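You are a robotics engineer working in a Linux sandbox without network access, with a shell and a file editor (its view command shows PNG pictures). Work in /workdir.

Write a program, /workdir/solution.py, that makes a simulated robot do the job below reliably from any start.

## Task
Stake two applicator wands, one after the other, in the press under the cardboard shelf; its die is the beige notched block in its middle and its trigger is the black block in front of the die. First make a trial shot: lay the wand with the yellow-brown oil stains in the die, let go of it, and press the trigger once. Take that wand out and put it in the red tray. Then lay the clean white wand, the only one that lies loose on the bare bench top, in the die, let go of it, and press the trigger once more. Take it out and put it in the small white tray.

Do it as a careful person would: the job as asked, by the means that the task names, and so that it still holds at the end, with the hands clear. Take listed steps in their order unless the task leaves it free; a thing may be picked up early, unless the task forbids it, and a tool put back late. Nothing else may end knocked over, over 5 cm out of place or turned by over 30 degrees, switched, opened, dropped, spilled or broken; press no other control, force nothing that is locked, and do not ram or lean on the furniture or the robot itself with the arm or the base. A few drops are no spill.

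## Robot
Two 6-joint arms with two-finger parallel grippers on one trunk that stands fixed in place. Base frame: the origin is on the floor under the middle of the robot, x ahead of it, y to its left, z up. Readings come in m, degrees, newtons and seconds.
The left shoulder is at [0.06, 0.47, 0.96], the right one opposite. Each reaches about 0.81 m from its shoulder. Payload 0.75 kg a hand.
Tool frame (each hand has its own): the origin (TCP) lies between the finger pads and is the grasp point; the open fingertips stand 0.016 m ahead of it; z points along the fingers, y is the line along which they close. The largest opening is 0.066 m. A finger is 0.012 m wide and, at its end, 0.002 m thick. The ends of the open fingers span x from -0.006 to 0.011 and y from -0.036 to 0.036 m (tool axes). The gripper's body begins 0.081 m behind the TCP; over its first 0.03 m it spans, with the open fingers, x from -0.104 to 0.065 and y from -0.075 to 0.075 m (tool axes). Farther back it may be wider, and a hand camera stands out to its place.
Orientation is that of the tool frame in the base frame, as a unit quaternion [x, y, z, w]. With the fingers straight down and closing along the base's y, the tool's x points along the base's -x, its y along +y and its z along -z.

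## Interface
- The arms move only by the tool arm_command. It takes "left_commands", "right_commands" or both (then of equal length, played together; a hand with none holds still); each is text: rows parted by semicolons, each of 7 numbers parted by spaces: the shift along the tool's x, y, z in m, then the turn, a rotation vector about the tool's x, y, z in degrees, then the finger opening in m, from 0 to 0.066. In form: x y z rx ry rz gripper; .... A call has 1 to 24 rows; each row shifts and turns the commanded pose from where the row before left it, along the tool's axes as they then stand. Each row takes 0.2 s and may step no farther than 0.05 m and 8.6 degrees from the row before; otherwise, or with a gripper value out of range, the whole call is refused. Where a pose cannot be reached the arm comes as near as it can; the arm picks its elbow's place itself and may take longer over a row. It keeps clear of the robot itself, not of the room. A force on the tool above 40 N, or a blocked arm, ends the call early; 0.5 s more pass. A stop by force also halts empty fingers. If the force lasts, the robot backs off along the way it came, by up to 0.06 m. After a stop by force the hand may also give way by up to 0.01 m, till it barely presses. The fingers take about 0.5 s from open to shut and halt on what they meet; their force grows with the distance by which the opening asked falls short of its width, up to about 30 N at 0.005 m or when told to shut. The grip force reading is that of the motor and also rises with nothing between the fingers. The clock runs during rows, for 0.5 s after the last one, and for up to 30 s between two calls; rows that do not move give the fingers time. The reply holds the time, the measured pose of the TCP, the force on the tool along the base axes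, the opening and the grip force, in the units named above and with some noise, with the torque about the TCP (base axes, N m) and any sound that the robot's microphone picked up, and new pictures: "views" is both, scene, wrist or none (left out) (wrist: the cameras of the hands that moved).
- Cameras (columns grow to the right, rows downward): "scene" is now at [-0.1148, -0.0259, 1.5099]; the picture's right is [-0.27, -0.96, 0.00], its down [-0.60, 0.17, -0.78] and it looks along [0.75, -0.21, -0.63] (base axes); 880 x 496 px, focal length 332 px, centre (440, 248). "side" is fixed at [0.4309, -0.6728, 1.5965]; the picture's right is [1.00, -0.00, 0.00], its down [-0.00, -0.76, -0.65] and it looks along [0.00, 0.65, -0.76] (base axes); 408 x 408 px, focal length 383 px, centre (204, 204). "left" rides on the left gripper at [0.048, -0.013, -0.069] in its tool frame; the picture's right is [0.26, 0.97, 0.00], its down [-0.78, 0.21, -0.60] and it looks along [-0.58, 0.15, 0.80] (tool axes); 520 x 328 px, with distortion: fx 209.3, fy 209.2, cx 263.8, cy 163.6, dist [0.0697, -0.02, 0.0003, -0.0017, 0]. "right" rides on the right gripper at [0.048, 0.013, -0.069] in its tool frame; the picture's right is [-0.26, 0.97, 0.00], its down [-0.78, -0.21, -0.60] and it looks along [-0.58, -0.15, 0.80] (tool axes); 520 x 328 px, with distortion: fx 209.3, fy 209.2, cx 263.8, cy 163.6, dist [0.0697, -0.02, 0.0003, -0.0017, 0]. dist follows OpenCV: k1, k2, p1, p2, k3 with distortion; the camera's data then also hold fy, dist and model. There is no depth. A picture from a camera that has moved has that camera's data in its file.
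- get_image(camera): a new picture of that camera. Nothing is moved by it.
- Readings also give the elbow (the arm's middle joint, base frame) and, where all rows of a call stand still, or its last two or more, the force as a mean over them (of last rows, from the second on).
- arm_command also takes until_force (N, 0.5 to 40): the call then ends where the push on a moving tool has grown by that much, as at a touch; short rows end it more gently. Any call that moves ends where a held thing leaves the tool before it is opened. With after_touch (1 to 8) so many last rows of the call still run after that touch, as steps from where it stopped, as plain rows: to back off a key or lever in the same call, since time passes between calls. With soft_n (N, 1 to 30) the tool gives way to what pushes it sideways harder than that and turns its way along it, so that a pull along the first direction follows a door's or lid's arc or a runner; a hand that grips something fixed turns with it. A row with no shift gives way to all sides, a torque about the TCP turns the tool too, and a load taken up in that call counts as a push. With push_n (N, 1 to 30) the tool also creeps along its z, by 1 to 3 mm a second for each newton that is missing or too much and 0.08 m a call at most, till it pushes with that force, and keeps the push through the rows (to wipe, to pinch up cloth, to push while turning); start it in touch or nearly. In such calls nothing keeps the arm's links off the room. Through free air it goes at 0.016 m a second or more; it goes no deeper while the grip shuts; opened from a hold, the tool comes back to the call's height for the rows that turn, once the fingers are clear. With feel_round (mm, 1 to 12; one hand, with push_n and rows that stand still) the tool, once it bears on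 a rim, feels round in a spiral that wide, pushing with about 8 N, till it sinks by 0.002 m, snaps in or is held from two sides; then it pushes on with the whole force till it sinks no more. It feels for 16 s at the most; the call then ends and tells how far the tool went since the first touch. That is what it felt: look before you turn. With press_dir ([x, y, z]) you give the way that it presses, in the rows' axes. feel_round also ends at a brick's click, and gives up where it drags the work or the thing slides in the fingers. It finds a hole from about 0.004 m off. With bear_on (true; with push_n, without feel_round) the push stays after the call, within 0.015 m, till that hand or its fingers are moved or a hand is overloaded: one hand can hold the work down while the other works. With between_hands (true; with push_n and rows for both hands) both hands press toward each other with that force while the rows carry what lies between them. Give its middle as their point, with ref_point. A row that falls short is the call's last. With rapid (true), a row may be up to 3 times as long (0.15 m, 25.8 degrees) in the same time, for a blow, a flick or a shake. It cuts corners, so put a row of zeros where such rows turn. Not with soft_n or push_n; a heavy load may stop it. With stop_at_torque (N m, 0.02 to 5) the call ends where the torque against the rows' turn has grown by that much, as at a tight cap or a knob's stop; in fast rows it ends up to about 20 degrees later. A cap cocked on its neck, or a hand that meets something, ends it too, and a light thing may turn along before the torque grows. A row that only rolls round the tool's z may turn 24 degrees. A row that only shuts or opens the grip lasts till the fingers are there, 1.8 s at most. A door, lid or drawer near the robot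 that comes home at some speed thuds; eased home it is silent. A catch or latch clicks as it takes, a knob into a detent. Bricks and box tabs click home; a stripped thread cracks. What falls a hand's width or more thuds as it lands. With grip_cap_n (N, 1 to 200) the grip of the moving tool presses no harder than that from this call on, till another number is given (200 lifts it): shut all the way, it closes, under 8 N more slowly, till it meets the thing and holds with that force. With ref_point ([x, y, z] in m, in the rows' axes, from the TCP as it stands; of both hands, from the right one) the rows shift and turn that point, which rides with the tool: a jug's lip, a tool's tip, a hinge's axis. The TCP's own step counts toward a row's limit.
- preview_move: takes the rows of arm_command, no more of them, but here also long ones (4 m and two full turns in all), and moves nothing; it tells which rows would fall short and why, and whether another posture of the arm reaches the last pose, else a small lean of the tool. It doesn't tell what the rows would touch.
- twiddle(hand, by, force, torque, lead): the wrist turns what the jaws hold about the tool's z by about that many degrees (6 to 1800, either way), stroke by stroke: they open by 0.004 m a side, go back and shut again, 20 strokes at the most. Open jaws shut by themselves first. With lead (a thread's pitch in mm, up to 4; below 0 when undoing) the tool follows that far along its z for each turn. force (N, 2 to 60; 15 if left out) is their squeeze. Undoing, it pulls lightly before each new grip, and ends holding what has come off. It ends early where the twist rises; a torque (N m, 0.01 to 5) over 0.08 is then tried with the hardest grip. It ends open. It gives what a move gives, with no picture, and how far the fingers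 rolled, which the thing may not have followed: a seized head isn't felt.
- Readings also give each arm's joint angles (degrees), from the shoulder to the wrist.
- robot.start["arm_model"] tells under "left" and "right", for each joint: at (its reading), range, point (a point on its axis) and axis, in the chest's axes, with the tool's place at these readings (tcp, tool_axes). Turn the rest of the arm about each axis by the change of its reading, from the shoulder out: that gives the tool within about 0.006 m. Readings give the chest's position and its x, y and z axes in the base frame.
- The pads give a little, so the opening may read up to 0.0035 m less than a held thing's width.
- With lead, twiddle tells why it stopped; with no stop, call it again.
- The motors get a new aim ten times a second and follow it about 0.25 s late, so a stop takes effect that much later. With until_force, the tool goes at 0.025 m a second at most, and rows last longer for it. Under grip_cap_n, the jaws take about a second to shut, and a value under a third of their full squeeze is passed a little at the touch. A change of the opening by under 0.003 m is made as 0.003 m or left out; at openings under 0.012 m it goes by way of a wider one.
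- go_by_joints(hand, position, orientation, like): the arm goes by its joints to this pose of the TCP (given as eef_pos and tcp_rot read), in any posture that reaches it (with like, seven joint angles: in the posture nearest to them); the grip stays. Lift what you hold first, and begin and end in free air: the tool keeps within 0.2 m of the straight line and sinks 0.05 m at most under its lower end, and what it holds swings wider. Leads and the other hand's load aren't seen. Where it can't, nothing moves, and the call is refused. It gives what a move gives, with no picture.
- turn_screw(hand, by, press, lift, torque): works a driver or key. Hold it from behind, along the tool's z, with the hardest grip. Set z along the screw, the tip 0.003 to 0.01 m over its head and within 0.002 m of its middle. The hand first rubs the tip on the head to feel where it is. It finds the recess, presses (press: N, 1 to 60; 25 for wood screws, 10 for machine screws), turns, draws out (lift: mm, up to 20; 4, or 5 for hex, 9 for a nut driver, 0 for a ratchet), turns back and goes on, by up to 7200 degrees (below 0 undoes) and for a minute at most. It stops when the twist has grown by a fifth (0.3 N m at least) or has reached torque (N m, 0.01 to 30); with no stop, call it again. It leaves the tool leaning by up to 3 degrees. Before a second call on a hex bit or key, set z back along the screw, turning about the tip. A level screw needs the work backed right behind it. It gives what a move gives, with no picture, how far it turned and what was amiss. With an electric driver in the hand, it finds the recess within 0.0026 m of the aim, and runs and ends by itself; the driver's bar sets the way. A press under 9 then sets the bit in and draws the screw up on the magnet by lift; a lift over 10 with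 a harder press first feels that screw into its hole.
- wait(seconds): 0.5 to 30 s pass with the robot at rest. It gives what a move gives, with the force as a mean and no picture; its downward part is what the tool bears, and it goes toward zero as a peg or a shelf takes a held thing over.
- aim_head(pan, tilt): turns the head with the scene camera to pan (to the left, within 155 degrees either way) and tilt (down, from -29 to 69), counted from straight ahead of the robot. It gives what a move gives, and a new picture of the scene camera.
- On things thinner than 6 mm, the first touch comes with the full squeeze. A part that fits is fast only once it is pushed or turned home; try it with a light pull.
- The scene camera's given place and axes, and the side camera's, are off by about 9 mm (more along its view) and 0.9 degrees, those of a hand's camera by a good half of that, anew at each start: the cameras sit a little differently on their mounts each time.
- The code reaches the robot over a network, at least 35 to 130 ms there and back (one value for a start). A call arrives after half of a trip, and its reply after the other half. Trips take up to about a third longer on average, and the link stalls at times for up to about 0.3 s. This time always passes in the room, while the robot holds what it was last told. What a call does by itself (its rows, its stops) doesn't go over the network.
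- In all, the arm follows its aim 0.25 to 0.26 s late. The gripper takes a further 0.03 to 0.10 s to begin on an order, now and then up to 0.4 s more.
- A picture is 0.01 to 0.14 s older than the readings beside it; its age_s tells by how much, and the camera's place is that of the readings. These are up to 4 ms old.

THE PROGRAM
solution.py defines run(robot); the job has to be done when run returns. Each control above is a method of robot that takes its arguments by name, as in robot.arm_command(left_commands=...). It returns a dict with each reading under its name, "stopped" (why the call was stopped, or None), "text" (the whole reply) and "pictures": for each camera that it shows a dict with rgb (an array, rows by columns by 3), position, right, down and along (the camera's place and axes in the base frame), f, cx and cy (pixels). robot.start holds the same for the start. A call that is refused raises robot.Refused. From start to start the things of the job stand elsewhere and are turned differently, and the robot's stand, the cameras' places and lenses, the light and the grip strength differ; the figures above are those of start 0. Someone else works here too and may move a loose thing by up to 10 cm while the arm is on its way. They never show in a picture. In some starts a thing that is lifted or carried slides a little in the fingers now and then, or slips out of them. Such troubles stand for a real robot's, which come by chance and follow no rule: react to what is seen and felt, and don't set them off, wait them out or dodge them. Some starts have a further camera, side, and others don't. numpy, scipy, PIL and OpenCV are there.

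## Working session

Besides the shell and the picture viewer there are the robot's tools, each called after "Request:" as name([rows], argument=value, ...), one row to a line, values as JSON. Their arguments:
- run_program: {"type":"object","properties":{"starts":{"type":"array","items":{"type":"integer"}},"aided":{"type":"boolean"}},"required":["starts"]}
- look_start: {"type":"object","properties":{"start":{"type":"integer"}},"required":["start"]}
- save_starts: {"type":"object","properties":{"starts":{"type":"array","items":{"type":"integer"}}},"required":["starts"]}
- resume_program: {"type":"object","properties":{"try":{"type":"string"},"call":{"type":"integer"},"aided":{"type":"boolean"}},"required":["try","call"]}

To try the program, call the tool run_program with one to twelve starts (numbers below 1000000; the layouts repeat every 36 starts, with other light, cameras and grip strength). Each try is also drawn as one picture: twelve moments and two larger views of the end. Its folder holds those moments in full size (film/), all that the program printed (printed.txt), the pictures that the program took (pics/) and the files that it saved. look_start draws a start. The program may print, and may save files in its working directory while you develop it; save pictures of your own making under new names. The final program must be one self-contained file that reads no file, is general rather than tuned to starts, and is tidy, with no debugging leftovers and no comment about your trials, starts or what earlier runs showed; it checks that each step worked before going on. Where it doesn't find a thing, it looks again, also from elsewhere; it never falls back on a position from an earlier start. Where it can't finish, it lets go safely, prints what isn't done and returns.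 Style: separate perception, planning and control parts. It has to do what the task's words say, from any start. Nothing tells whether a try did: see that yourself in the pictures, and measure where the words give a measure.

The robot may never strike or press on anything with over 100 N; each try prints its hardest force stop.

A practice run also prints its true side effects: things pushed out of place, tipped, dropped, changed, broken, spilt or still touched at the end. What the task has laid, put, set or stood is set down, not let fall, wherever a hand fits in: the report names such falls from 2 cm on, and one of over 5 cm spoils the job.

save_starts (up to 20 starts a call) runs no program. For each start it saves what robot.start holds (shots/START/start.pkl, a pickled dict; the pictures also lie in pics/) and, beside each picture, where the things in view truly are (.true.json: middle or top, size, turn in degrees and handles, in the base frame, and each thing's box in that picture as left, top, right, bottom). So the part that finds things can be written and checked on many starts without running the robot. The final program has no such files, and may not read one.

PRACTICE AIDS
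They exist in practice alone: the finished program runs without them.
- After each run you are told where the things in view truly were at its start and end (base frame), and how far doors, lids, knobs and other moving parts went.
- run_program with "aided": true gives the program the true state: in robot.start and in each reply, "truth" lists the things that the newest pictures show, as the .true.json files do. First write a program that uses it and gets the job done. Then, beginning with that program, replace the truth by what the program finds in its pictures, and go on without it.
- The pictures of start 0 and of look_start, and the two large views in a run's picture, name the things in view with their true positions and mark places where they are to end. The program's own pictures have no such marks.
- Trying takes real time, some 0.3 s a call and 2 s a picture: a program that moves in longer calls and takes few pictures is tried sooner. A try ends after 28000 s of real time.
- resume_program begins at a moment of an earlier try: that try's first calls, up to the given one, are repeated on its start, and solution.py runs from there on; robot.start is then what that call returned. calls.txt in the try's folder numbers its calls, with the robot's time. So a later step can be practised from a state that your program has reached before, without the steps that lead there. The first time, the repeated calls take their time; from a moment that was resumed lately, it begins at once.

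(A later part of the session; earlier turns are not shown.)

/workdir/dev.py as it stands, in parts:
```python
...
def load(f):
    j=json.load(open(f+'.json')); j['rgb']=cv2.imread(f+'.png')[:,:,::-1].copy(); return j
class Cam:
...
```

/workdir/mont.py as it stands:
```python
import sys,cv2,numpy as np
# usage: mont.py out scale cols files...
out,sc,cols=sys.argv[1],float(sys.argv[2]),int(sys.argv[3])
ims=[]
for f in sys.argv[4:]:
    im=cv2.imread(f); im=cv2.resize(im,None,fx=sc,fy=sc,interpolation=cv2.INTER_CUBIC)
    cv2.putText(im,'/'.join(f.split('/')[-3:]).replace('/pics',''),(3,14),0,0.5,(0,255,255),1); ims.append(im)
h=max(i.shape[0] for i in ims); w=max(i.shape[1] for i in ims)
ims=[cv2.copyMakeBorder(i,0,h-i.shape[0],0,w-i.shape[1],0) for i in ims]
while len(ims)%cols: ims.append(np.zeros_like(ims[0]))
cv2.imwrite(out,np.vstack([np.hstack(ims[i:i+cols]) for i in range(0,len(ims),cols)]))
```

```bash
cd /workdir; python3 mont.py tmp/m.png 1.2 3 $(ls runs/006_start0/pics/*[tf]t.png runs/006_start0/pics/*ght.png | grep -v 000_ | sed -n '1p;3,20p')
cat > kin.py <<'E'
import numpy as np, pickle
from scipy.spatial.transform import Rotation as Rot
np.set_printoptions(precision=2, suppress=True, linewidth=170)
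class Kin:
    def __init__(s,start,side):
        m=start['arm_model'][side]; i=[0,1,3,4,5,6]
        s.at=np.radians(m['at'])[i]; s.pt=np.array(m['point'])[i]+start['chest position']; s.ax=np.array(m['axis'])[i]
        s.ax/=np.linalg.norm(s.ax,axis=1)[:,None]
        s.p=np.array(m['tcp'])+start['chest position']; s.R=Rot.from_matrix(np.array(m['tool_axes']).T).as_matrix()
    def fk(s,q):
        R=np.eye(3); t=np.zeros(3); A=[];P=[]
        for a,c,d in zip(s.ax,s.pt,q-s.at):
            A.append(R@a); P.append(R@c+t); M=Rot.from_rotvec(a*d).as_matrix(); t=t+R@(c-M@c); R=R@M
        p=R@s.p+t; A=np.array(A)
        return p,R@s.R,np.vstack([np.cross(A,p-np.array(P)).T,A.T])
    def ik(s,p,R,q):
        for i in range(20):
            a,B,J=s.fk(q); q=q+np.linalg.solve(J,np.r_[p-a,Rot.from_matrix(R@B.T).as_rotvec()])
        return q
def joints(r,side): return np.radians(r[side+'_joint angles'])[[0,1,3,4,5,6]]
if __name__=='__main__':
    st=pickle.load(open('shots/0/start.pkl','rb')); L=pickle.load(open('runs/006_start0/log.pkl','rb')); K=Kin(st,'right'); last=None
    for e in L:
        r=e['r']
        if 'out of reach' in r['text']: print('REACH',e['side'],e['cp'])
        if e['side']!='right': continue
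        q=joints(r,'right'); p=np.array(r['right_eef_pos']); R=Rot.from_quat(r['right_tcp_rot']).as_matrix()
        qm=K.ik(p,R,q); qc=K.ik(e['cp'],e['cR'],q)
        if e['tag']!='finger': print(e['tag'],(e['cp']*1000).round(0),'err',((p-e['cp'])*1000).round(1),'qc-qm',np.degrees(qc-qm),'dq',np.degrees(qm-last)[:3] if last is not None else '',r['right_contact_force'])
        last=qm
E
python3 kin.py
```

```text
 [ 390. -286. 1006.] err [-0.1  1.4 -6.4] qc-qm [ 0.05 -0.86 -0.12 -0.47  0.18 -0.22] dq  [12.4, 8.5, 1.9]
 [ 400. -300. 1000.] err [ 0.   2.  -5.1] qc-qm [-0.01 -0.79  0.04 -0.51  0.08 -0.13] dq [-3.58 -0.87  2.02] [13.4, 8.2, 2.4]
REACH right [ 0.62 -0.58  0.92]
 [ 620. -580.  920.] err [-109.2  141.1   37.3] qc-qm [-16.72  21.75 -25.77   5.58  -0.81 -21.78] dq [-25.02  10.9   -6.  ] [-14.0, 1.4, -0.7]
wand [ 465. -370.  880.] err [-107.5  136.6   52.3] qc-qm [-22.09   5.31   2.53  -7.26 -15.25 -17.2 ] dq [38.64  5.47 -2.77] [-10.8, -11.0, -2.6]
wand [ 465. -345.  830.] err [-110.6  137.5   52.9] qc-qm [-21.85   5.09   2.87  -8.08 -15.1  -16.07] dq [ 2.8   6.66 -0.16] [-6.8, -8.1, 2.7]
wand [ 465. -345.  800.] err [-110.8  141.1   56.7] qc-qm [-22.09   6.08   2.24  -8.9  -14.76 -15.41] dq [0.25 2.42 1.52] [3.1, 1.3, 4.8]
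wand [ 440. -360.  800.] err [-113.4  138.1   47.9] qc-qm [-27.77   4.68   7.29 -22.06 -23.06  -2.02] dq [10.56 -9.42 20.73] [8.1, 12.0, -4.1]
wand [ 440. -370.  810.] err [-113.6  140.5   48.7] qc-qm [-29.12   6.65   3.72  -8.98 -21.54 -17.55] dq [-5.77 -5.68  3.27] [7.5, 11.0, -3.5]
 [ 380. -300.  980.] err [-97.4 139.   44.7] qc-qm [-25.99  -6.    16.39  -0.72 -17.16 -25.27] dq [  6.31  -7.71 -25.89] [0.1, 0.8, -8.1]
REACH right [ 0.36 -0.06  0.98]
 [360. -60. 980.] err [-91.2  81.4  59.8] qc-qm [ 9496.55 -2938.44  3507.3  -2365.93 10647.79  1010.7 ] dq [  9.6   45.87 -77.3 ] [-3.9, -10.2, -2.1]
REACH right [ 0.36 -0.06  0.98]
 [360. -60. 980.] err [-92.1  82.2  59.2] qc-qm [  -12.58 -1410.05  2827.67   177.87 -1333.78  -190.03] dq [ 0.01  0.17 -0.21] [-1.7, -4.1, 0.7]
REACH right [ 0.36 -0.06  0.98]
 [360. -60. 980.] err [-91.3  84.   39.4] qc-qm [-12.57 -17.57  39.49  -2.11 -24.74 -29.63] dq [-0.03 -0.01  4.18] [2.7, 9.0, -1.7]
REACH right [ 0.36 -0.06  0.98]
 [360. -60. 980.] err [-92.   83.   55.1] qc-qm [ 28787.4    1469.81    306.95 -25382.1    1186.55   9496.52] dq [ 0.03  0.04 -3.36] [-4.6, -10.8, -4.8]
REACH left [0.36 0.2  1.03]
 [460. -60. 950.] err [-106.3   34.7   54.6] qc-qm [-14.79  -0.52  12.12   7.36 -26.98 -36.96] dq [ -1.42 -19.2   44.2 ] [-8.8, -20.6, -6.4]
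fr [460. -43. 870.] err [-102.6   36.1   57.7] qc-qm [-14.04   1.05  10.41   5.23 -26.97 -36.76] dq [0.48 6.12 4.29] [1.1, 0.9, 5.1]
fr [460. -43. 868.] err [-102.5   36.6   58.1] qc-qm [-14.05   1.05  10.51   5.17 -27.04 -36.62] dq [0.01 0.17 0.02] [0.5, 0.4, 4.4]
fr [460. -43. 866.] err [-102.6   36.4   57.9] qc-qm [-14.05   1.16  10.29   5.13 -26.95 -36.66] dq [0.   0.05 0.34] [3.3, 4.4, 5.0]
fr [460. -43. 864.] err [-102.5   36.3   58.4] qc-qm [-14.03   1.35  10.06   5.07 -26.81 -36.67] dq [-0.02 -0.03  0.34] [1.0, 4.2, 6.1]
fr [460. -43. 862.] err [-102.5   36.3   59.6] qc-qm [-14.03   1.47  10.08   5.   -26.95 -36.59] dq [0.   0.04 0.09] [1.8, 3.9, 5.0]
fr [460. -43. 864.] err [-102.5   36.2   57.2] qc-qm [-14.02   1.31   9.89   5.1  -26.62 -36.75] dq [-0.   -0.    0.08] [-2.2, -5.0, 0.4]
fr [460. -43. 866.] err [-102.6   35.7   55.2] qc-qm [-14.01   1.19   9.7    5.18 -26.41 -36.71] dq [-0.01 -0.05  0.07] [-4.3, -9.8, -0.9]
fr [460. -43. 868.] err [-102.7   35.2   53.1] qc-qm [-14.01   0.95   9.72   5.27 -26.45 -36.89] dq [ 0.    0.08 -0.14] [-3.6, -6.4, -0.7]
fr [460. -43. 870.] err [-103.2   34.    51.1] qc-qm [-14.04   0.76   9.67   5.39 -26.65 -36.83] dq [ 0.03  0.03 -0.07] [-7.4, -15.2, -4.0]
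fr [460. -43. 872.] err [-103.1   33.6   49.8] qc-qm [-14.01   0.7    9.49   5.47 -26.42 -36.91] dq [-0.03 -0.11  0.05] [-7.3, -14.7, -3.8]
fr [460. -43. 874.] err [-103.2   33.2   48.2] qc-qm [-14.02   0.51   9.52   5.56 -26.46 -36.84] dq [ 0.01  0.04 -0.16] [-6.7, -13.2, -4.0]
fr [460. -43. 876.] err [-103.    33.8   48.2] qc-qm [-14.02   0.39   9.72   5.59 -26.4  -36.83] dq [-0.   -0.04 -0.32] [-6.0, -11.0, -3.4]
fr [460. -43. 878.] err [-103.1   33.4   46.5] qc-qm [-14.02   0.17   9.77   5.68 -26.46 -36.87] dq [ 0.01  0.07 -0.18] [-5.5, -13.6, -4.8]
fr [460. -43. 880.] err [-103.4   33.    45.1] qc-qm [-14.04   0.09   9.62   5.77 -26.35 -36.86] dq [ 0.02 -0.07  0.01] [-5.5, -11.7, -5.7]
fr [460. -43. 882.] err [-102.9   33.5   45.8] qc-qm [-14.01  -0.02   9.94   5.78 -26.42 -36.87] dq [-0.03 -0.04 -0.46] [-5.6, -12.6, -4.8]
fr [460. -43. 884.] err [-103.    33.2   44.6] qc-qm [-14.02  -0.22  10.05   5.86 -26.53 -36.77] dq [ 0.01  0.05 -0.25] [-4.3, -10.3, -5.1]
fr [460. -43. 886.] err [-102.8   33.8   45.4] qc-qm [-14.02  -0.31  10.33   5.88 -26.59 -36.7 ] dq [-0.   -0.06 -0.43] [-4.8, -11.3, -5.0]
fr [460. -43. 884.] err [-102.7   34.    47.6] qc-qm [-13.97  -0.21  10.64   5.64 -26.96 -36.42] dq [-0.05  0.05 -0.16] [0.3, 2.5, 1.0]
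fr [460. -43. 882.] err [-102.4   34.9   49.4] qc-qm [-14.01  -0.1   10.78   5.66 -26.98 -36.42] dq [ 0.03  0.04 -0.  ] [2.0, 6.3, 1.9]
fr [460. -43. 880.] err [-102.3   35.5   50.9] qc-qm [-14.01   0.15  10.62   5.6  -26.74 -36.48] dq [ 0.   -0.11  0.3 ] [4.5, 9.6, 4.4]
fr [460. -43. 878.] err [-102.4   35.3   51.9] qc-qm [-14.01   0.31  10.55   5.54 -26.83 -36.44] dq [ 0.   -0.01  0.21] [4.3, 9.9, 3.9]
fr [460. -43. 876.] err [-102.3   35.5   53.4] qc-qm [-14.     0.46  10.59   5.45 -26.92 -36.48] dq [-0.01  0.    0.09] [1.0, 2.2, 4.0]
fr [460. -43. 874.] err [-102.1   36.4   54.9] qc-qm [-14.01   0.47  10.87   5.35 -27.09 -36.38] dq [ 0.01  0.14 -0.15] [3.2, 7.4, 4.5]
fr [460. -43. 872.] err [-102.3   35.9   55.2] qc-qm [-14.01   0.68  10.57   5.31 -27.02 -36.41] dq [-0.   -0.05  0.42] [2.2, 8.3, 4.8]
fr [460. -43. 870.] err [-102.5   35.8   55.4] qc-qm [-13.99   0.77  10.5    5.14 -27.07 -36.45] dq [-0.02  0.07  0.2 ] [3.5, 8.1, 4.6]
fr [460. -43. 868.] err [-102.2   36.    56.9] qc-qm [-13.96   0.93  10.53   5.05 -27.12 -36.36] dq [-0.03  0.01  0.09] [-0.1, 0.7, 3.9]
fr [460. -43. 866.] err [-102.    36.8   58.5] qc-qm [-13.99   1.15  10.42   5.08 -26.9  -36.43] dq [ 0.03 -0.06  0.23] [1.2, 4.3, 6.0]
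fr [462. -43. 866.] err [-103.6   36.4   57.6] qc-qm [-14.12   1.31   9.95   5.24 -26.76 -36.71] dq [-0.05  0.08  0.02] [1.9, 5.9, 5.0]
fr [464. -43. 866.] err [-103.8   35.3   56.9] qc-qm [-14.07   1.55   9.36   5.41 -26.43 -37.02] dq [-0.22 -0.    0.15] [2.9, 6.8, 5.7]
fr [466. -43. 866.] err [-104.5   34.    56.2] qc-qm [-14.06   1.91   8.58   5.58 -26.01 -37.24] dq [-0.19 -0.11  0.33] [1.5, 5.7, 4.3]
fr [468. -43. 866.] err [-105.3   33.1   56. ] qc-qm [-14.07   2.15   8.11   5.7  -25.86 -37.24] dq [-0.16  0.01  0.02] [-2.8, -5.2, 2.6]
fr [470. -43. 866.] err [-105.8   32.6   56. ] qc-qm [-14.07   2.35   7.73   5.82 -25.68 -37.37] dq [-0.17  0.04 -0.08] [-0.8, -0.8, 3.5]
fr [468. -43. 866.] err [-103.7   32.6   55.8] qc-qm [-13.88   2.08   8.18   5.68 -25.8  -37.07] dq [-0.01  0.02  0.  ] [-2.3, -5.0, 3.0]
fr [466. -43. 866.] err [-102.    32.8   55.7] qc-qm [-13.75   1.82   8.64   5.53 -25.95 -36.8 ] dq [ 0.04  0.02 -0.01] [0.5, -0.4, 3.3]
fr [464. -43. 866.] err [-101.5   33.6   55.6] qc-qm [-13.77   1.53   9.14   5.43 -26.21 -36.82] dq [ 0.2   0.04 -0.05] [1.6, -0.3, 3.4]
fr [462. -43. 866.] err [-101.5   34.9   55.3] qc-qm [-13.84   1.29   9.54   5.27 -26.28 -36.75] dq [0.24 0.   0.05] [-0.5, -3.3, 1.7]
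fr [460. -43. 866.] err [-102.    35.8   55.2] qc-qm [-13.95   1.1    9.87   5.16 -26.48 -36.74] dq [ 0.29 -0.05  0.1 ] [-1.3, -5.7, 1.0]
fr [458. -43. 866.] err [-101.2   36.4   55.2] qc-qm [-13.89   0.78  10.49   4.9  -26.84 -36.33] dq [ 0.12  0.08 -0.18] [-2.8, -7.1, 0.7]
fr [456. -43. 866.] err [-100.7   37.3   55. ] qc-qm [-13.91   0.49  10.98   4.76 -27.05 -36.2 ] dq [ 0.19  0.05 -0.06] [-2.2, -6.5, 0.2]
fr [454. -43. 866.] err [-101.    38.5   54.9] qc-qm [-14.04   0.3   11.26   4.77 -27.11 -36.28] dq [ 0.32 -0.05  0.14] [3.9, 5.3, 3.4]
fr [454. -41. 866.] err [-101.2   36.1   55.8] qc-qm [-13.93   0.54  11.01   4.79 -27.33 -36.36] dq [ 0.03  0.07 -0.3 ] [-8.0, -20.9, -2.3]
fr [454. -39. 866.] err [-100.    36.5   55.8] qc-qm [-13.77   0.25  11.52   4.72 -27.43 -35.94] dq [-0.02  0.59 -1.05] [-8.0, -20.7, -2.0]
fr [454. -37. 866.] err [-99.4  36.1  55.9] qc-qm [-13.7    0.05  11.83   4.84 -27.65 -35.94] dq [ 0.07  0.49 -0.87] [-8.6, -20.3, -3.0]
fr [454. -35. 866.] err [-97.9  36.4  55.7] qc-qm [-13.5   -0.16  12.14   4.81 -27.51 -35.5 ] dq [-0.06  0.52 -0.88] [-8.9, -20.2, -2.1]
fr [454. -33. 866.] err [-97.1  36.2  55.1] qc-qm [-13.37  -0.36  12.38   4.8  -27.52 -35.43] dq [ 0.    0.51 -0.81] [-8.2, -20.8, -2.1]
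fr [454. -31. 866.] err [-96.4  35.6  55.3] qc-qm [-13.26  -0.39  12.43   4.91 -27.46 -35.22] dq [ 0.03  0.34 -0.62] [-9.3, -20.7, -2.5]
fr [454. -33. 866.] err [-96.2  38.1  55.1] qc-qm [-13.41  -0.95  13.42   4.87 -28.04 -35.29] dq [ 0.01  0.25 -0.42] [2.8, 7.0, 4.2]
fr [454. -35. 866.] err [-97.3  37.7  50.1] qc-qm [-13.49  -1.17  12.92   4.74 -27.81 -35.19] dq [-0.05 -0.1   1.07] [4.8, 12.0, 3.5]
fr [454. -37. 866.] err [-98.5  38.   45.8] qc-qm [-13.65  -1.47  12.68   4.7  -27.72 -35.47] dq [ 0.02 -0.01  0.8 ] [6.8, 15.0, 2.3]
fr [454. -39. 866.] err [-99.7  37.5  41.2] qc-qm [-13.79  -1.8   12.44   4.7  -27.81 -35.74] dq [0.01 0.03 0.79] [8.9, 18.7, 1.6]
fr [454. -41. 866.] err [-100.9   36.9   37.1] qc-qm [-13.92  -2.    12.04   4.67 -27.74 -35.88] dq [-0.01 -0.11  0.95] [11.4, 23.0, -1.0]
fr [454. -43. 866.] err [-101.9   37.4   37.2] qc-qm [-14.09  -1.89  11.87   4.69 -27.75 -36.1 ] dq [ 0.03 -0.41  0.72] [10.5, 22.1, 0.4]
fr [454. -45. 866.] err [-102.9   37.5   37.4] qc-qm [-14.25  -1.71  11.59   4.74 -27.75 -36.47] dq [ 0.02 -0.47  0.81] [10.8, 23.8, -1.1]
fr [454. -47. 866.] err [-103.7   37.6   37.6] qc-qm [-14.39  -1.54  11.32   4.77 -27.71 -36.67] dq [-0.   -0.47  0.8 ] [10.3, 21.8, -1.0]
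fr [454. -47. 866.] err [-103.9   37.4   37.7] qc-qm [-14.4   -1.47  11.23   4.78 -27.69 -36.69] dq [ 0.01 -0.06  0.09] [9.8, 20.2, -1.7]
fr [454. -47. 866.] err [-104.1   37.3   38. ] qc-qm [-14.42  -1.42  11.19   4.78 -27.71 -36.7 ] dq [ 0.02 -0.05  0.04] [9.5, 18.3, -1.7]
fr [454. -47. 866.] err [-104.3   37.4   38. ] qc-qm [-14.43  -1.32  11.01   4.76 -27.5  -36.62] dq [ 0.01 -0.1   0.18] [7.8, 16.6, -1.0]
fr [454. -47. 866.] err [-104.3   37.4   38.3] qc-qm [-14.43  -1.3   11.04   4.76 -27.54 -36.6 ] dq [-0.   -0.02 -0.03] [6.4, 15.5, -2.6]
```

View /workdir/tmp/m.png

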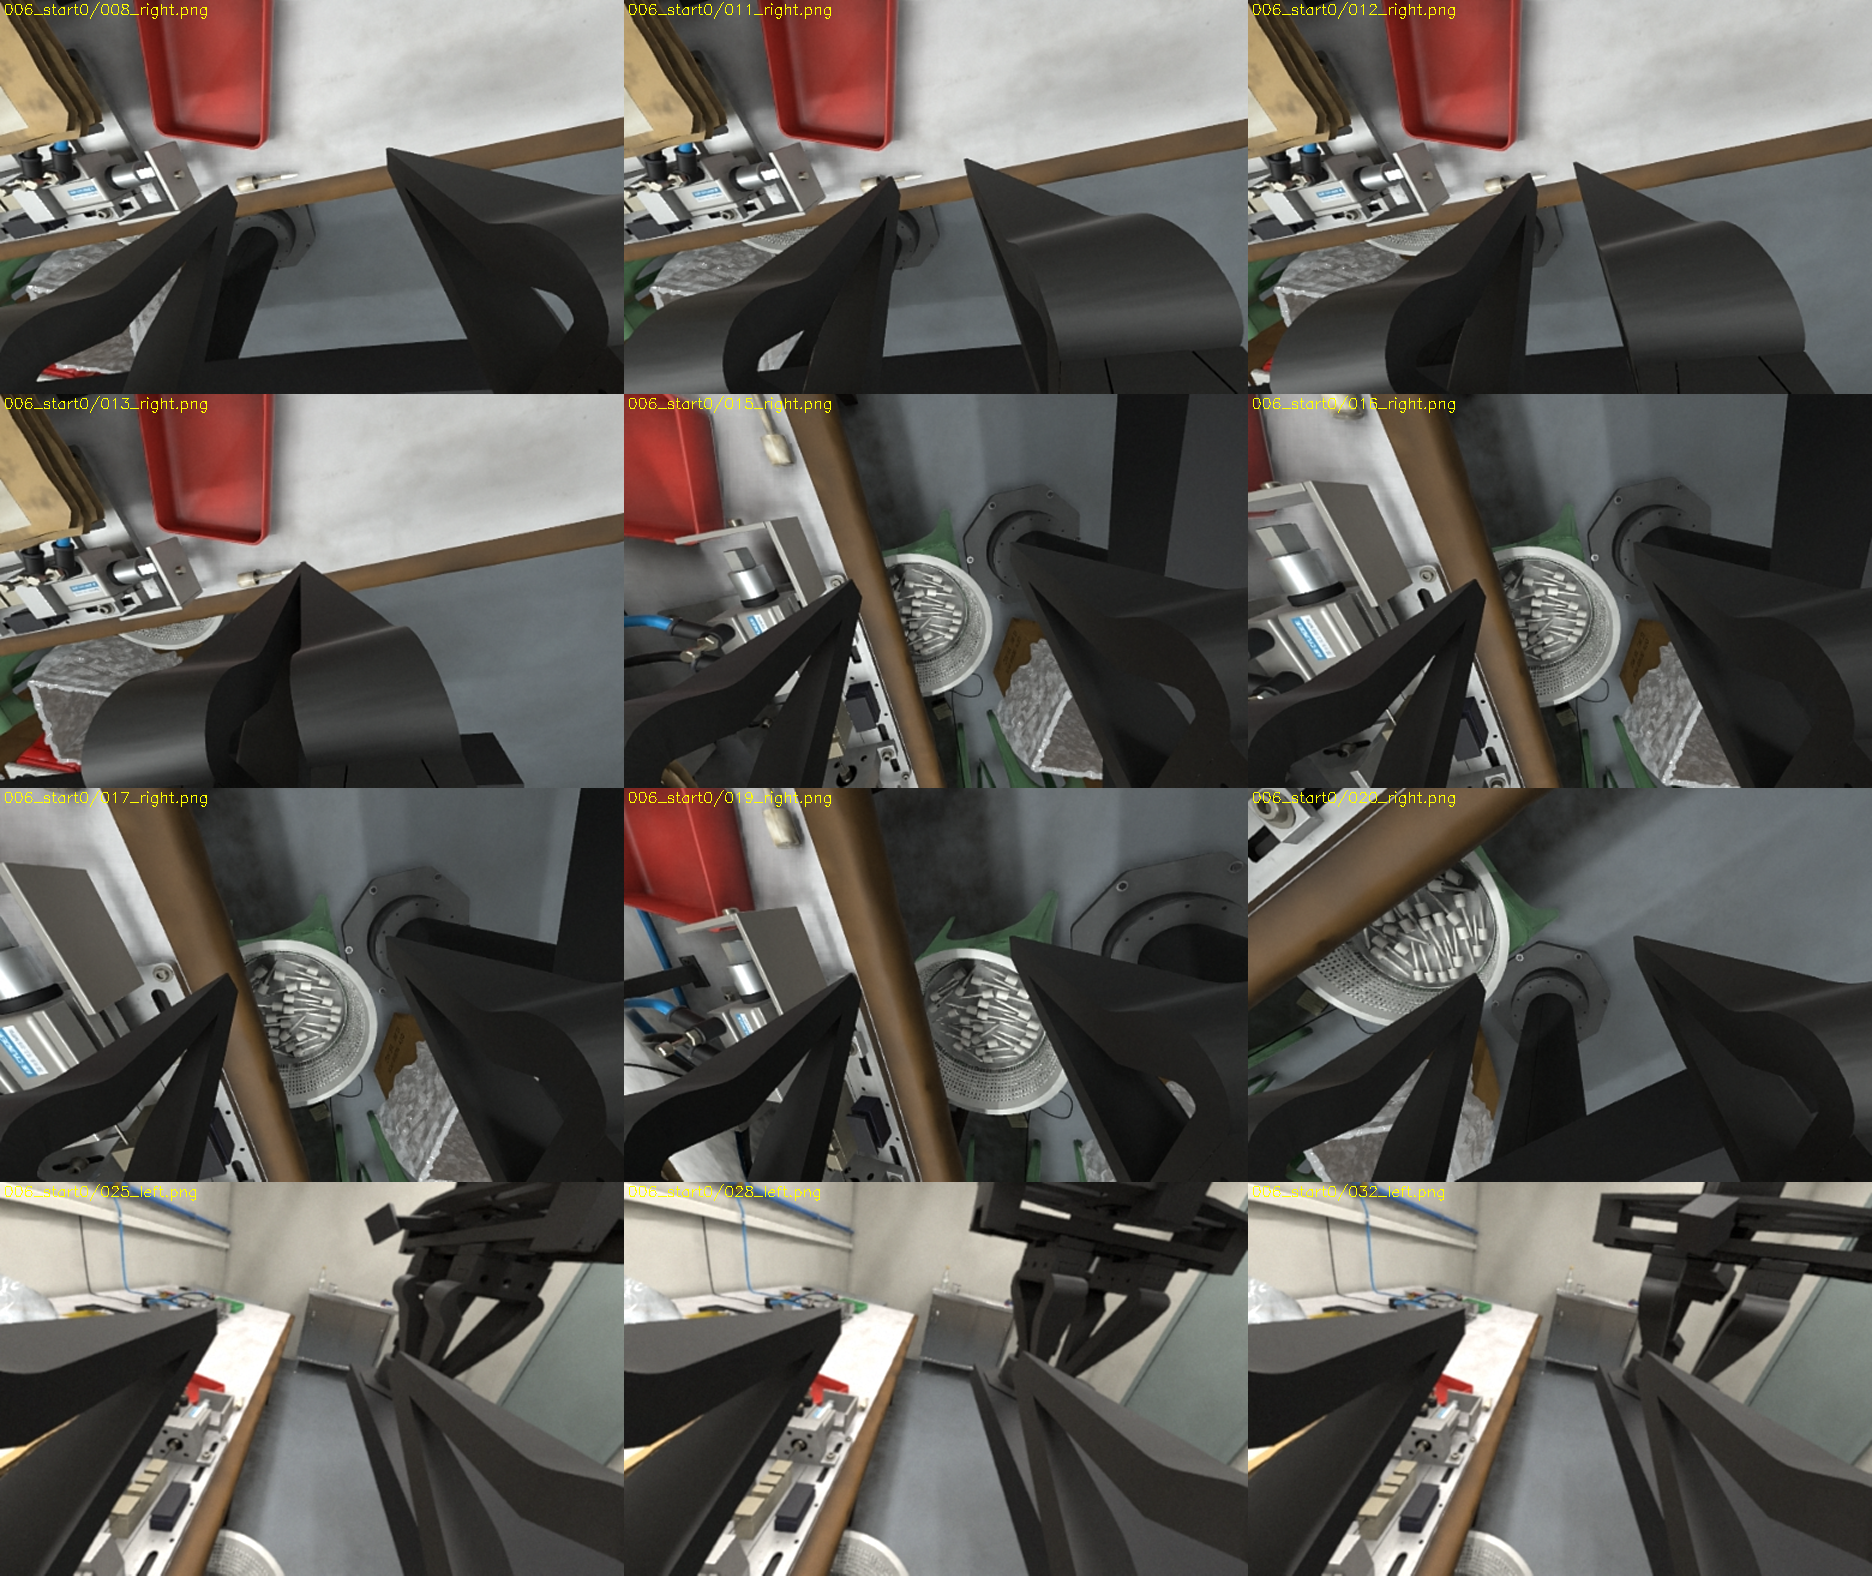

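```bash
cd /workdir; cat > ck.py <<'E'
from dev import *
S={'left':np.array([.06,.47,.96]),'right':np.array([.06,-.47,.96])}; L1,L2,L3=.3059,.3,.1997
def E(s,a): return Rot.from_euler(s,a).as_matrix()
def fk(q,side):
    A=E('ZY',q[:2]); B=E('ZY',[q[0],q[1]+q[2]]); R=B@E('ZYZ',q[3:])
    return S[side]+L1*A[:,2]+L2*B[:,2]+L3*R[:,2],R
def ik(p,R,side):
    w=p-L3*R[:,2]-S[side]; d=np.linalg.norm(w); g=np.arccos((d*d-L1*L1-L2*L2)/(2*L1*L2))
    az=np.arctan2(w[1],w[0]); a=np.arccos(w[2]/d)-np.arctan2(L2*np.sin(g),L1+L2*np.cos(g))
    return np.r_[az,a,g,Rot.from_matrix(E('ZY',[az,a+g]).T@R).as_euler('ZYZ')]
def pose(r,side): return np.array(r[side+'_eef_pos']),Rot.from_quat(r[side+'_tcp_rot']).as_matrix()
def mount(st,side):
    p,R=pose(st,side); c=Cam(st['pictures'][side]); return R.T@(c.p-p),R.T@c.R
if __name__=='__main__':
    st=pickle.load(open('shots/0/start.pkl','rb'))
    m,F,C=pickle.load(open('tmp/ba1.pkl','rb')); side='right'; t,M=mount(st,side); print(t,M.T)
    C=[c for f,c in zip(F,C) if f.endswith(side)]
    Q=[]
    for c in C:
        R=c.R0@M.T; Q.append(ik(c.p0-R@t,R,side))
    def res(x):
        r=[]
        for c,q in zip(C,Q):
            p,R=fk(q+x[:6],side); Rc=R@Rot.from_rotvec(x[9:12]).as_matrix()@M
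            pc=p+R@(t+x[6:9]); ctr=np.array([.5,-.055,.79])
            r+=list((Rc@c.R.T@(ctr-c.p)+pc-ctr)*1000)+list(np.degrees(Rot.from_matrix(Rc@c.R.T).as_rotvec())*2)
        return np.r_[r,x[:6]/.05,x[6:9]/.005,x[9:]/.01]
    s=least_squares(res,np.zeros(12)); print(np.degrees(s.x[:6]),s.x[6:9]*1000,np.degrees(s.x[9:]))
    print(np.c_[s.fun[:-12].reshape(-1,6)*[1,1,1,.5,.5,.5],np.degrees(Q)].round(1))
    L=pickle.load(open('runs/005_start0/log.pkl','rb')); last={}
    for e in L[:14]+L[16:25]:
        sd=e['side']; qm=ik(*pose(e['r'],sd),sd); qc=ik(e['cp'],e['cR'],sd)
        if sd in last: print(sd,'lag',np.degrees(qc-qm).round(2),'dq',np.degrees(qm-last[sd]).round(0))
        last[sd]=qm
E
python3 ck.py
```

```text
[ 0.0476  0.0126 -0.0685] [[-0.2566  0.9665 -0.0019]
 [-0.7752 -0.207  -0.5969]
 [-0.5773 -0.1517  0.8023]]
[-0.8054  0.1129 -0.5791  1.2107  1.8225 -4.8743] [ 8.7148  5.6762 -1.8127] [-0.247  -0.1053 -0.2317]
[[  -0.1    0.2    0.2    0.    -0.2    0.1   53.3   43.6   63.3  -25.7   53.4 -113.6]
 [   0.     0.2   -0.9   -0.4    0.6   -0.1   49.8   48.1   65.1  -18.2   43.7 -117.3]
 [  -0.3   -0.1   -0.4   -0.2    0.    -0.    50.4   52.5   64.2  -19.4   41.4 -115.1]
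 [  -1.    -0.4    1.1   -0.1   -1.1    0.1   49.    54.2   59.   -17.5   43.8 -118.7]
 [  -0.2   -0.4   -0.6    0.3    0.2   -0.1   55.8   56.    62.6  -53.7   46.   -90. ]
 [  -0.8   -0.3    0.5    0.1    0.3   -0.2   61.7   56.1   73.3  -79.1   50.7  -63.4]
 [   0.7    0.4    1.2   -0.1   -0.4   -0.1   49.9   44.1   87.1  -77.4   14.3  -47.9]
 [   0.6    0.2    0.5   -0.4   -0.1   -0.2   48.3   42.8   85.6  -47.2   12.8 -123.7]
 [  -0.2    0.4    0.6    0.3   -0.1   -0.    47.8   34.5   89.5  -48.8   38.4  -98.4]
 [   1.4    0.2   -2.1   -0.3   -0.4   -0.5   56.9   46.6   67.9  -31.3   52.9   73.2]
 [   0.8   -0.4   -1.1   -0.    -0.    -0.3   54.1   52.2   63.6  -31.5   50.4   71.6]
 [   0.8   -0.6   -0.7   -0.2   -0.2   -0.1   53.7   54.4   63.4  -38.1   47.2   76.4]
 [  -1.    -0.3    0.4   -0.2    0.7    0.4   58.2   55.4   72.2  -74.5   45.9  111.9]
 [  -1.5    0.5    1.4    0.5   -0.4    0.4   49.7   41.8   88.9  -47.    17.6   60.9]]
right lag [-0.11 -1.14  0.43 -0.13 -0.27 -0.13] dq [ -2.  -3.   5.   1.  -8. -14.]
right lag [-0.2   0.46 -0.4  -0.51 -0.2   0.25] dq [ -1.  23. -19.  -8. -14.   7.]
right lag [-0.19  0.53  0.54 -0.35 -0.36  0.18] dq [ -3.   4.   2.   7. -10.  -4.]
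right lag [ 0.12  0.53 -0.38 -0.63 -0.31  0.46] dq [ 1.  4. -1. -1. -2.  2.]
right lag [-0.17  0.47 -0.42 -0.34  0.27  0.09] dq [-1.  2. -5.  2.  2. -3.]
right lag [ 0.17  0.28  0.85 -0.84 -0.23  0.61] dq [  7.   2.   3. -36.   2.  28.]
right lag [ 0.26 -1.56  0.94 -1.03  0.16  1.12] dq [  6.   0.  11. -25.   5.  27.]
right lag [-0.07 -1.67  0.62 -1.52 -0.06  1.27] dq [-12. -12.  14.   3. -36.  15.]
right lag [-0.23 -1.74  0.25  0.66 -0.36 -1.14] dq [ -1.  -1.  -1.  29.  -1. -75.]
right lag [-0.03 -1.45  0.46 -0.73  0.18  0.92] dq [-1. -8.  4. -2. 25. 26.]
right lag [-0.34 -1.16  0.37 -0.94 -0.19  0.09] dq [-8. -9. 14. -4. -8.  0.]
right lag [-0.26 -0.58  0.13 -0.83 -0.13  0.32] dq [-10. -19.  20.   0.  -7.  -8.]
left lag [-0.39 -0.46  0.19  0.36  0.14  0.14] dq [-27.  14.  -5.  18. -17. 134.]
left lag [-0.19 -1.09  0.24 -0.14 -0.18  0.52] dq [-0. -0.  2. -0. -6. 12.]
left lag [-0.12  0.48  0.    0.15 -0.32 -0.52] dq [-10.  45. -53.  12.  -4. -16.]
left lag [ 0.29  0.4   0.67  0.12 -0.62 -0.16] dq [  3.   2.  10.  -6. -20.  -3.]
left lag [ 0.33 -2.12  0.58 -0.4  -0.73  0.84] dq [  1.  -6.  15.  13. -15.  27.]
left lag [ 0.09 -1.6  -0.01 -0.03  0.67 -0.04] dq [  2. -13.  14.  10.  20. -33.]
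left lag [ 0.21 -1.3   0.23 -0.    0.    0.57] dq [ 16. -26.  36.   7. -16.   1.]
left lag [ 0.09  0.7  -0.4   0.69  0.11 -0.7 ] dq [  4.  12.  -3.  20.  -8. -18.]
left lag [-0.16 -1.08 -0.31 -0.22  0.31  0.48] dq [-10. -22. -10. -57.  40.  48.]
```

```bash
cd /workdir; cat > lib1.py <<'E'
import numpy as np, cv2, pickle
from scipy.spatial.transform import Rotation as Rot
np.set_printoptions(precision=4, suppress=True, linewidth=160)
S={'left':np.array([.06,.47,.96]),'right':np.array([.06,-.47,.96])}; L1,L2,L3=.3059,.3,.1997
def E(s,a): return Rot.from_euler(s,a).as_matrix()
def fk(q,side):
    A=E('ZY',q[:2]); B=E('ZY',[q[0],q[1]+q[2]]); R=B@E('ZYZ',q[3:])
    return S[side]+L1*A[:,2]+L2*B[:,2]+L3*R[:,2],R
def ik(p,R,side):
    w=p-L3*R[:,2]-S[side]; d=np.linalg.norm(w); g=np.arccos((d*d-L1*L1-L2*L2)/(2*L1*L2))
    az=np.arctan2(w[1],w[0]); a=np.arccos(w[2]/d)-np.arctan2(L2*np.sin(g),L1+L2*np.cos(g))
    if np.isnan(g): return np.full(6,np.nan)
    return np.r_[az,a,g,Rot.from_matrix(E('ZY',[az,a+g]).T@R).as_euler('ZYZ')]
def att(yaw, pitch=0., roll=0.):
    return Rot.from_euler('ZXY',[yaw,roll,-pitch],degrees=True).as_matrix()@np.diag([1.,-1.,-1.])
LOG=[]
def dump(): pickle.dump(LOG,open('log.pkl','wb'))
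class Arm:
    def __init__(s,robot,side):
        s.robot=robot; s.side=side; s.last=robot.start; s.grip=0.066
        s.cp,s.cR=s.pose(); s.a=np.array([-180. if side=='right' else 180.,0,0])
    def pose(s):
        return np.array(s.last[s.side+'_eef_pos']),Rot.from_quat(s.last[s.side+'_tcp_rot']).as_matrix()
    def send(s,poses,tag='',**kw):
        for i in range(0,len(poses),24):
            rows=[]
            for p,R in poses[i:i+24]:
                rows.append(list(s.cR.T@(p-s.cp))+list(np.degrees(Rot.from_matrix(s.cR.T@R).as_rotvec()))+[s.grip])
                s.cp,s.cR=p,R
            txt='; '.join(' '.join('%.6f'%v for v in r) for r in rows)
            k=dict(kw)
            if i+24<len(poses): k.pop('views',None)
            s.last=s.robot.arm_command(**{s.side+'_commands':txt},**k)
            LOG.append(dict(side=s.side,tag=tag,cp=s.cp,cR=s.cR,r=s.last))
            if s.last['stopped'] or 'out of reach' in s.last['text']:
                print('STOP',s.side,tag,s.last['stopped'],s.cp); s.cp,s.cR=s.pose(); break
        return s.last
    def go(s,p=None,a=None,grip=None,step=0.04,hold=0,**kw):
        if grip is not None: s.grip=grip
        p=s.cp.copy() if p is None else np.array(p,float)
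        a=s.a if a is None else np.array(a,float)
        n=int(max(1,np.ceil(np.linalg.norm(p-s.cp)/step),np.ceil(np.linalg.norm(a-s.a)/7)))
        poses=[(s.cp+(p-s.cp)*k/n,att(*(s.a+(a-s.a)*k/n))) for k in range(1,n+1)]
        Q=np.degrees([ik(*x,s.side) for x in poses])
        if not (np.all(Q[:,2]>20) and np.all(abs(Q[:,5])<170) and np.all(Q[:,4]>8) and np.all(Q[:,4]<120) and (n==1 or abs(np.diff(Q,axis=0)).max()<90)):
            print('SKIP',s.side,p,a,Q[-1].round(0)); return None
        r=s.send(poses+poses[-1:]*hold,**kw); s.a=a
        return r
def truth(r,name):
    for p in [r]:
        for t in p['truth']:
            if t['name']==name: return t
E
cat > body.py <<'E'
def run(robot):
    r=Arm(robot,'right'); l=Arm(robot,'left')
    die=np.array(truth(robot.start,'middle press die')['top'])
    o=die-[0.485,-0.043,0.787]
    V=dict(views='wrist',hold=1)
    l.go([0.30,0.40,1.08]); r.go([0.30,-0.40,1.08])
    x=robot.aim_head(pan=0,tilt=45); LOG.append(dict(side='',tag='head',r=x))
    for a,sg in ((r,-1),(l,1)):
        a.go([0.38,sg*0.22,1.0],(0,25,0))
        a.go(o+[0.45,-0.055+sg*.03,0.95],(0,40,-sg*15),**V,tag='press')
        a.go(o+[0.46,-0.05,0.87],(0,35,-sg*25),**V,tag='press')
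        a.go(o+[0.47,-0.045,0.86],(0,35,-sg*25),grip=0.018,views='wrist',hold=3,tag='press')
        a.go(o+[0.44,-0.05+sg*.04,0.93],(0,35,-sg*15),grip=0.0,views='wrist',hold=3,tag='press')
        q0=ik(a.cp,a.cR,a.side)
        for k in list(range(1,7))+list(range(5,-9,-1))+list(range(-7,7)):
            a.send([fk(q0+np.radians(k*np.array([.1,.25,.25,.3,.2,.3])),a.side)],tag='fr')
        a.send([fk(q0,a.side)])
        a.go(o+[0.44,-0.055+sg*0.25,0.95],(0,35,0),grip=0.066,**V,tag='bench')
        if sg<0:
            a.go(o+[0.46,-0.39,0.97],(-25,35,0),**V,tag='bench')
            a.go(o+[0.465,-0.37,0.88],(-90,15,0),**V,tag='wand')
            a.go(o+[0.465,-0.345,0.81],(-90,15,0),**V,tag='wand')
            a.go(o+[0.44,-0.36,0.81],(-90,15,25),**V,tag='wand')
            a.go(o+[0.44,-0.37,0.81],(-25,20,0),**V,tag='wand')
            a.go(o+[0.44,-0.37,0.95],(-25,20,0))
        else:
            a.go(o+[0.47,0.31,0.97],(15,35,0),**V,tag='bench')
            a.go(o+[0.48,0.27,0.83],(0,25,0),**V,tag='wand')
            a.go(o+[0.48,0.28,0.92],(90,0,0),**V,tag='wand')
            a.go(o+[0.48,0.275,0.86],(199,-20,0),**V,tag='wand')
            a.go(o+[0.50,0.272,0.80],(199,-20,-10),**V,tag='wand')
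            a.go(o+[0.45,0.28,0.92],(199,-20,0))
        a.go([0.33,sg*0.36,1.05])
    dump()
E
cat lib1.py body.py > solution.py
```

```text
(no output)
```

Request:
run_program(starts=[0,4,11], aided=true)

```text
start 0: the program ran to its end; ended at 119 s after 101 calls; force stops 0; side effects: none; picture: runs/007_start0/film.png
truly, at the start (base frame, m): oil-stained wand middle [0.465, -0.347, 0.759], turned 0.0 degrees; middle press die top [0.485, -0.043, 0.787], turned -90.0 degrees; middle press trigger middle [0.474, -0.055, 0.785], slid to -0.0 (shut 0.0, open 0.003); reject tray middle [0.594, -0.346, 0.767], turned 159.0 degrees; applicator wand middle [0.495, 0.266, 0.759], turned -71.0 degrees; weighing tray middle [0.6, 0.335, 0.76], turned 0.0 degrees; flocked tip middle [0.461, 0.255, 0.759], turned -71.0 degrees; staking pin middle [0.511, -0.122, 0.796], slid to -0.0 (shut 0.0, open 0.006); masking tape roll middle [0.604, 0.208, 0.803], turned -20.0 degrees; wand stem middle [0.696, 0.119, 0.905], turned 128.0 degrees; wide tape roll middle [0.603, 0.206, 0.772], turned -70.0 degrees; wand stem middle [0.708, 0.069, 0.905], turned 118.0 degrees; square bottle cap middle [0.485, 0.377, 0.763], turned -42.0 degrees; wand stem middle [0.694, 0.095, 0.905], turned -72.0 degrees; wand stem middle [0.696, 0.002, 0.905], turned 146.0 degrees; wand stem middle [0.721, 0.001, 0.905], turned 178.0 degrees
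truly, at the end (base frame, m): oil-stained wand middle [0.465, -0.347, 0.759], turned 0.0 degrees; middle press die top [0.485, -0.043, 0.787], turned -90.0 degrees; middle press trigger middle [0.474, -0.055, 0.785], slid to -0.0 (shut 0.0, open 0.003); reject tray middle [0.594, -0.346, 0.767], turned 159.0 degrees; applicator wand middle [0.495, 0.266, 0.759], turned -71.0 degrees; weighing tray middle [0.6, 0.335, 0.76], turned 0.0 degrees; flocked tip middle [0.465, -0.382, 0.759], turned 0.0 degrees; square bottle cap middle [0.485, 0.377, 0.763], turned -42.0 degrees; flocked tip middle [0.461, 0.255, 0.759], turned -71.0 degrees; fan head middle [0.542, 0.572, 0.878], turned to -0.0 degrees (shut 0.0, open 45.0); fan rotor middle [0.542, 0.578, 0.88], turned to 0.0 degrees (shut 0.0, open 360.0); masking tape roll middle [0.604, 0.208, 0.803], turned -20.0 degrees; desk fan middle [0.542, 0.572, 0.82], turned -90.0 degrees; tissue pack middle [0.617, 0.452, 0.767], turned -8.0 degrees; wide tape roll middle [0.603, 0.206, 0.772], turned -70.0 degrees; fan cord middle [0.646, 0.505, 0.768]
truly, parts that move: middle press trigger slides from 0 (shut) to 3 (open) mm: -0 at the start, -0 to -0 on the way, -0 at the end; staking pin slides from 0 (shut) to 6 (open) mm: -0 at the start, -0 to -0 on the way, -0 at the end; fan head turns from 0 (shut) to 45 (open) degrees: -0 at the start, -0 to -0 on the way, -0 at the end; fan rotor turns from 0 (shut) to 360 (open) degrees: 0 at the start, 0 to 0 on the way, 0 at the end; middle press air lever turns from 90 (shut) to 0 (open) degrees: 0 at the start, 0 to 0 on the way, 0 at the end

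start 4: the program ran to its end; ended at 120 s after 101 calls; force stops 0; side effects: none; picture: runs/007_start4/film.png
truly, at the start (base frame, m): oil-stained wand middle [0.465, -0.247, 0.759], turned 0.0 degrees; middle press die top [0.485, 0.057, 0.787], turned -90.0 degrees; middle press trigger middle [0.474, 0.045, 0.785], slid to -0.0 (shut 0.0, open 0.003); reject tray middle [0.584, -0.36, 0.767], turned -56.0 degrees; applicator wand middle [0.494, 0.366, 0.759], turned -71.0 degrees; weighing tray middle [0.622, 0.421, 0.76], turned 180.0 degrees; staking pin middle [0.511, -0.022, 0.796], slid to -0.0 (shut 0.0, open 0.006); staking pin middle [0.511, 0.111, 0.796], slid to -0.0 (shut 0.0, open 0.006); flocked tip middle [0.461, 0.355, 0.759], turned -71.0 degrees; wand stem middle [0.696, 0.102, 0.905], turned 146.0 degrees; wand stem middle [0.696, 0.219, 0.905], turned 128.0 degrees; wand stem middle [0.708, 0.17, 0.905], turned 118.0 degrees; masking tape roll middle [0.604, 0.308, 0.803], turned -20.0 degrees; wand stem middle [0.721, 0.101, 0.905], turned 178.0 degrees; wand stem middle [0.694, 0.195, 0.905], turned -72.0 degrees; wide tape roll middle [0.603, 0.306, 0.772], turned -70.0 degrees
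truly, at the end (base frame, m): oil-stained wand middle [0.465, -0.247, 0.759], turned 0.0 degrees; middle press die top [0.485, 0.057, 0.787], turned -90.0 degrees; middle press trigger middle [0.474, 0.045, 0.785], slid to -0.0 (shut 0.0, open 0.003); reject tray middle [0.584, -0.36, 0.767], turned -56.0 degrees; applicator wand middle [0.494, 0.366, 0.759], turned -71.0 degrees; weighing tray middle [0.622, 0.421, 0.76], turned 180.0 degrees; flocked tip middle [0.461, 0.355, 0.759], turned -71.0 degrees; flocked tip middle [0.465, -0.282, 0.759], turned 0.0 degrees; square bottle cap middle [0.485, 0.477, 0.763], turned -42.0 degrees; masking tape roll middle [0.604, 0.308, 0.803], turned -20.0 degrees; wide tape roll middle [0.603, 0.306, 0.772], turned -70.0 degrees; staking pin middle [0.511, 0.111, 0.796], slid to -0.0 (shut 0.0, open 0.006); wand stem middle [0.696, 0.219, 0.905], turned 128.0 degrees; fan head middle [0.542, 0.672, 0.878], turned to -0.0 degrees (shut 0.0, open 45.0); fan rotor middle [0.542, 0.678, 0.88], turned to 0.0 degrees (shut 0.0, open 360.0); wand stem middle [0.694, 0.195, 0.905], turned -72.0 degrees
truly, parts that move: middle press trigger slides from 0 (shut) to 3 (open) mm: -0 at the start, -0 to -0 on the way, -0 at the end; staking pin slides from 0 (shut) to 6 (open) mm: -0 at the start, -0 to -0 on the way, -0 at the end; fan head turns from 0 (shut) to 45 (open) degrees: -0 at the start, -0 to -0 on the way, -0 at the end; fan rotor turns from 0 (shut) to 360 (open) degrees: 0 at the start, 0 to 0 on the way, 0 at the end; middle press air lever turns from 90 (shut) to 0 (open) degrees: 0 at the start, 0 to 0 on the way, 0 at the end; fan switch slides from 0 (shut) to 12 (open) mm: 0 at the start, 0 to 0 on the way,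 0 at the end

start 11: the program ran to its end; ended at 118 s after 98 calls; force stops 0; side effects: none; picture: runs/007_start11/film.png
truly, at the start (base frame, m): oil-stained wand middle [0.515, -0.397, 0.759], turned 0.0 degrees; middle press die top [0.535, -0.093, 0.787], turned -90.0 degrees; middle press trigger middle [0.524, -0.105, 0.785], slid to -0.0 (shut 0.0, open 0.003); reject tray middle [0.612, -0.439, 0.767], turned 84.0 degrees; applicator wand middle [0.545, 0.216, 0.759], turned -71.0 degrees; weighing tray middle [0.65, 0.285, 0.76], turned 0.0 degrees; staking pin middle [0.561, -0.172, 0.796], slid to -0.0 (shut 0.0, open 0.006); staking pin middle [0.561, -0.039, 0.796], slid to -0.0 (shut 0.0, open 0.006)
truly, at the end (base frame, m): oil-stained wand middle [0.515, -0.397, 0.759], turned 0.0 degrees; middle press die top [0.535, -0.093, 0.787], turned -90.0 degrees; middle press trigger middle [0.524, -0.105, 0.785], slid to -0.0 (shut 0.0, open 0.003); reject tray middle [0.612, -0.439, 0.767], turned 84.0 degrees; applicator wand middle [0.545, 0.216, 0.759], turned -71.0 degrees; weighing tray middle [0.65, 0.285, 0.76], turned 0.0 degrees; square bottle cap middle [0.535, 0.327, 0.763], turned -42.0 degrees; fan head middle [0.592, 0.522, 0.878], turned to -0.0 degrees (shut 0.0, open 45.0); fan rotor middle [0.592, 0.528, 0.88], turned to 0.0 degrees (shut 0.0, open 360.0); flocked tip middle [0.511, 0.205, 0.759], turned -71.0 degrees; staking pin middle [0.561, -0.172, 0.796], slid to -0.0 (shut 0.0, open 0.006); desk fan middle [0.592, 0.522, 0.82], turned -90.0 degrees; tissue pack middle [0.667, 0.402, 0.767], turned -8.0 degrees
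truly, parts that move: middle press trigger slides from 0 (shut) to 3 (open) mm: -0 at the start, -0 to -0 on the way, -0 at the end; staking pin slides from 0 (shut) to 6 (open) mm: -0 at the start, -0 to -0 on the way, -0 at the end; fan head turns from 0 (shut) to 45 (open) degrees: -0 at the start, -0 to -0 on the way, -0 at the end; fan rotor turns from 0 (shut) to 360 (open) degrees: 0 at the start, 0 to 0 on the way, 0 at the end; middle press air lever turns from 90 (shut) to 0 (open) degrees: 0 at the start, 0 to 0 on the way, 0 at the end
solution.py:10: RuntimeWarning: invalid value encountered in arccos
  w=p-L3*R[:,2]-S[side]; d=np.linalg.norm(w); g=np.arccos((d*d-L1*L1-L2*L2)/(2*L1*L2))
SKIP left [ 0.5   -0.075  0.95 ] [  0.  40. -15.] [nan nan nan nan nan nan]
SKIP left [ 0.51 -0.1   0.87] [  0.  35. -25.] [-56.  83.   3.  20.  56. 110.]
SKIP left [ 0.52  -0.095  0.86 ] [  0.  35. -25.] [nan nan nan nan nan nan]
```

```bash
cd /workdir; cat > fr.py <<'E'
from ck import *
import sys
W,H=300,260; img=np.full((6*H,6*W,3),255,np.uint8); row=0
for s in (0,4,11):
    L=pickle.load(open(f'runs/007_start{s}/log.pkl','rb'))
    for sd in ('right','left'):
        Es=[e for e in L if e['side']==sd and e['tag']=='fr']
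        qc=np.degrees([ik(e['cp'],e['cR'],sd) for e in Es]); qm=np.degrees([ik(*pose(e['r'],sd),sd) for e in Es])
        q0=qc[6+5]; lag=qc-qm
        print(s,sd,q0.round(0),'up',np.mean(lag[[4,5,-2,-1]],0).round(2),'down',np.mean(lag[[17,18,19]],0).round(2))
        for j in range(6):
            sc=110/abs(qc[:,j]-q0[j]).max(); o=np.array([j*W+W/2,row*H+H/2])
            P=np.c_[(qc[:,j]-q0[j]),-(qm[:,j]-q0[j])]*sc+o
            cv2.line(img,tuple((o+[-110,110]).astype(int)),tuple((o+[110,-110]).astype(int)),(200,200,200))
            cv2.polylines(img,[P.astype(np.int32)],False,(200,0,0),1,cv2.LINE_AA)
            for p in P: cv2.circle(img,tuple(p.astype(int)),2,(0,0,255),-1)
        row+=1
cv2.imwrite('tmp/m.png',cv2.resize(img,None,fx=.7,fy=.7,interpolation=cv2.INTER_AREA))
E
python3 fr.py
```

```text
0 right [  52.   32.   85.  -34.   35. -100.] up [ 0.1   0.25  0.15 -0.07  0.11  0.02] down [-0.1  -1.42 -0.46 -0.72 -0.03  0.27]
0 left [-59.  47.  59.  31.  48. 101.] up [0.19 0.01 0.24 0.13 0.13 0.15] down [-0.11 -2.18 -0.19 -0.14 -0.41  0.06]
4 right [  59.   47.   59.  -31.   48. -101.] up [0.05 0.21 0.24 0.08 0.01 0.07] down [-0.13 -1.76 -0.18 -0.29 -0.51  0.15]
4 left [-52.  32.  85.  34.  35. 100.] up [ 0.13  0.66  0.04  0.43  0.14 -0.14] down [-0.12 -1.43 -0.44  0.3  -0.52 -0.26]
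11 right [  42.   31.   85.  -27.   31. -114.] up [ 0.05  0.25  0.37  0.24 -0.06 -0.11] down [-0.13 -1.53 -0.56 -0.33 -0.17  0.19]
11 left [-57.  67.  22.  25.  62. 112.] up [ 0.1   0.18  0.51  0.66 -0.2  -0.17] down [-0.25 -2.39  1.2   0.31 -0.98 -0.46]
```

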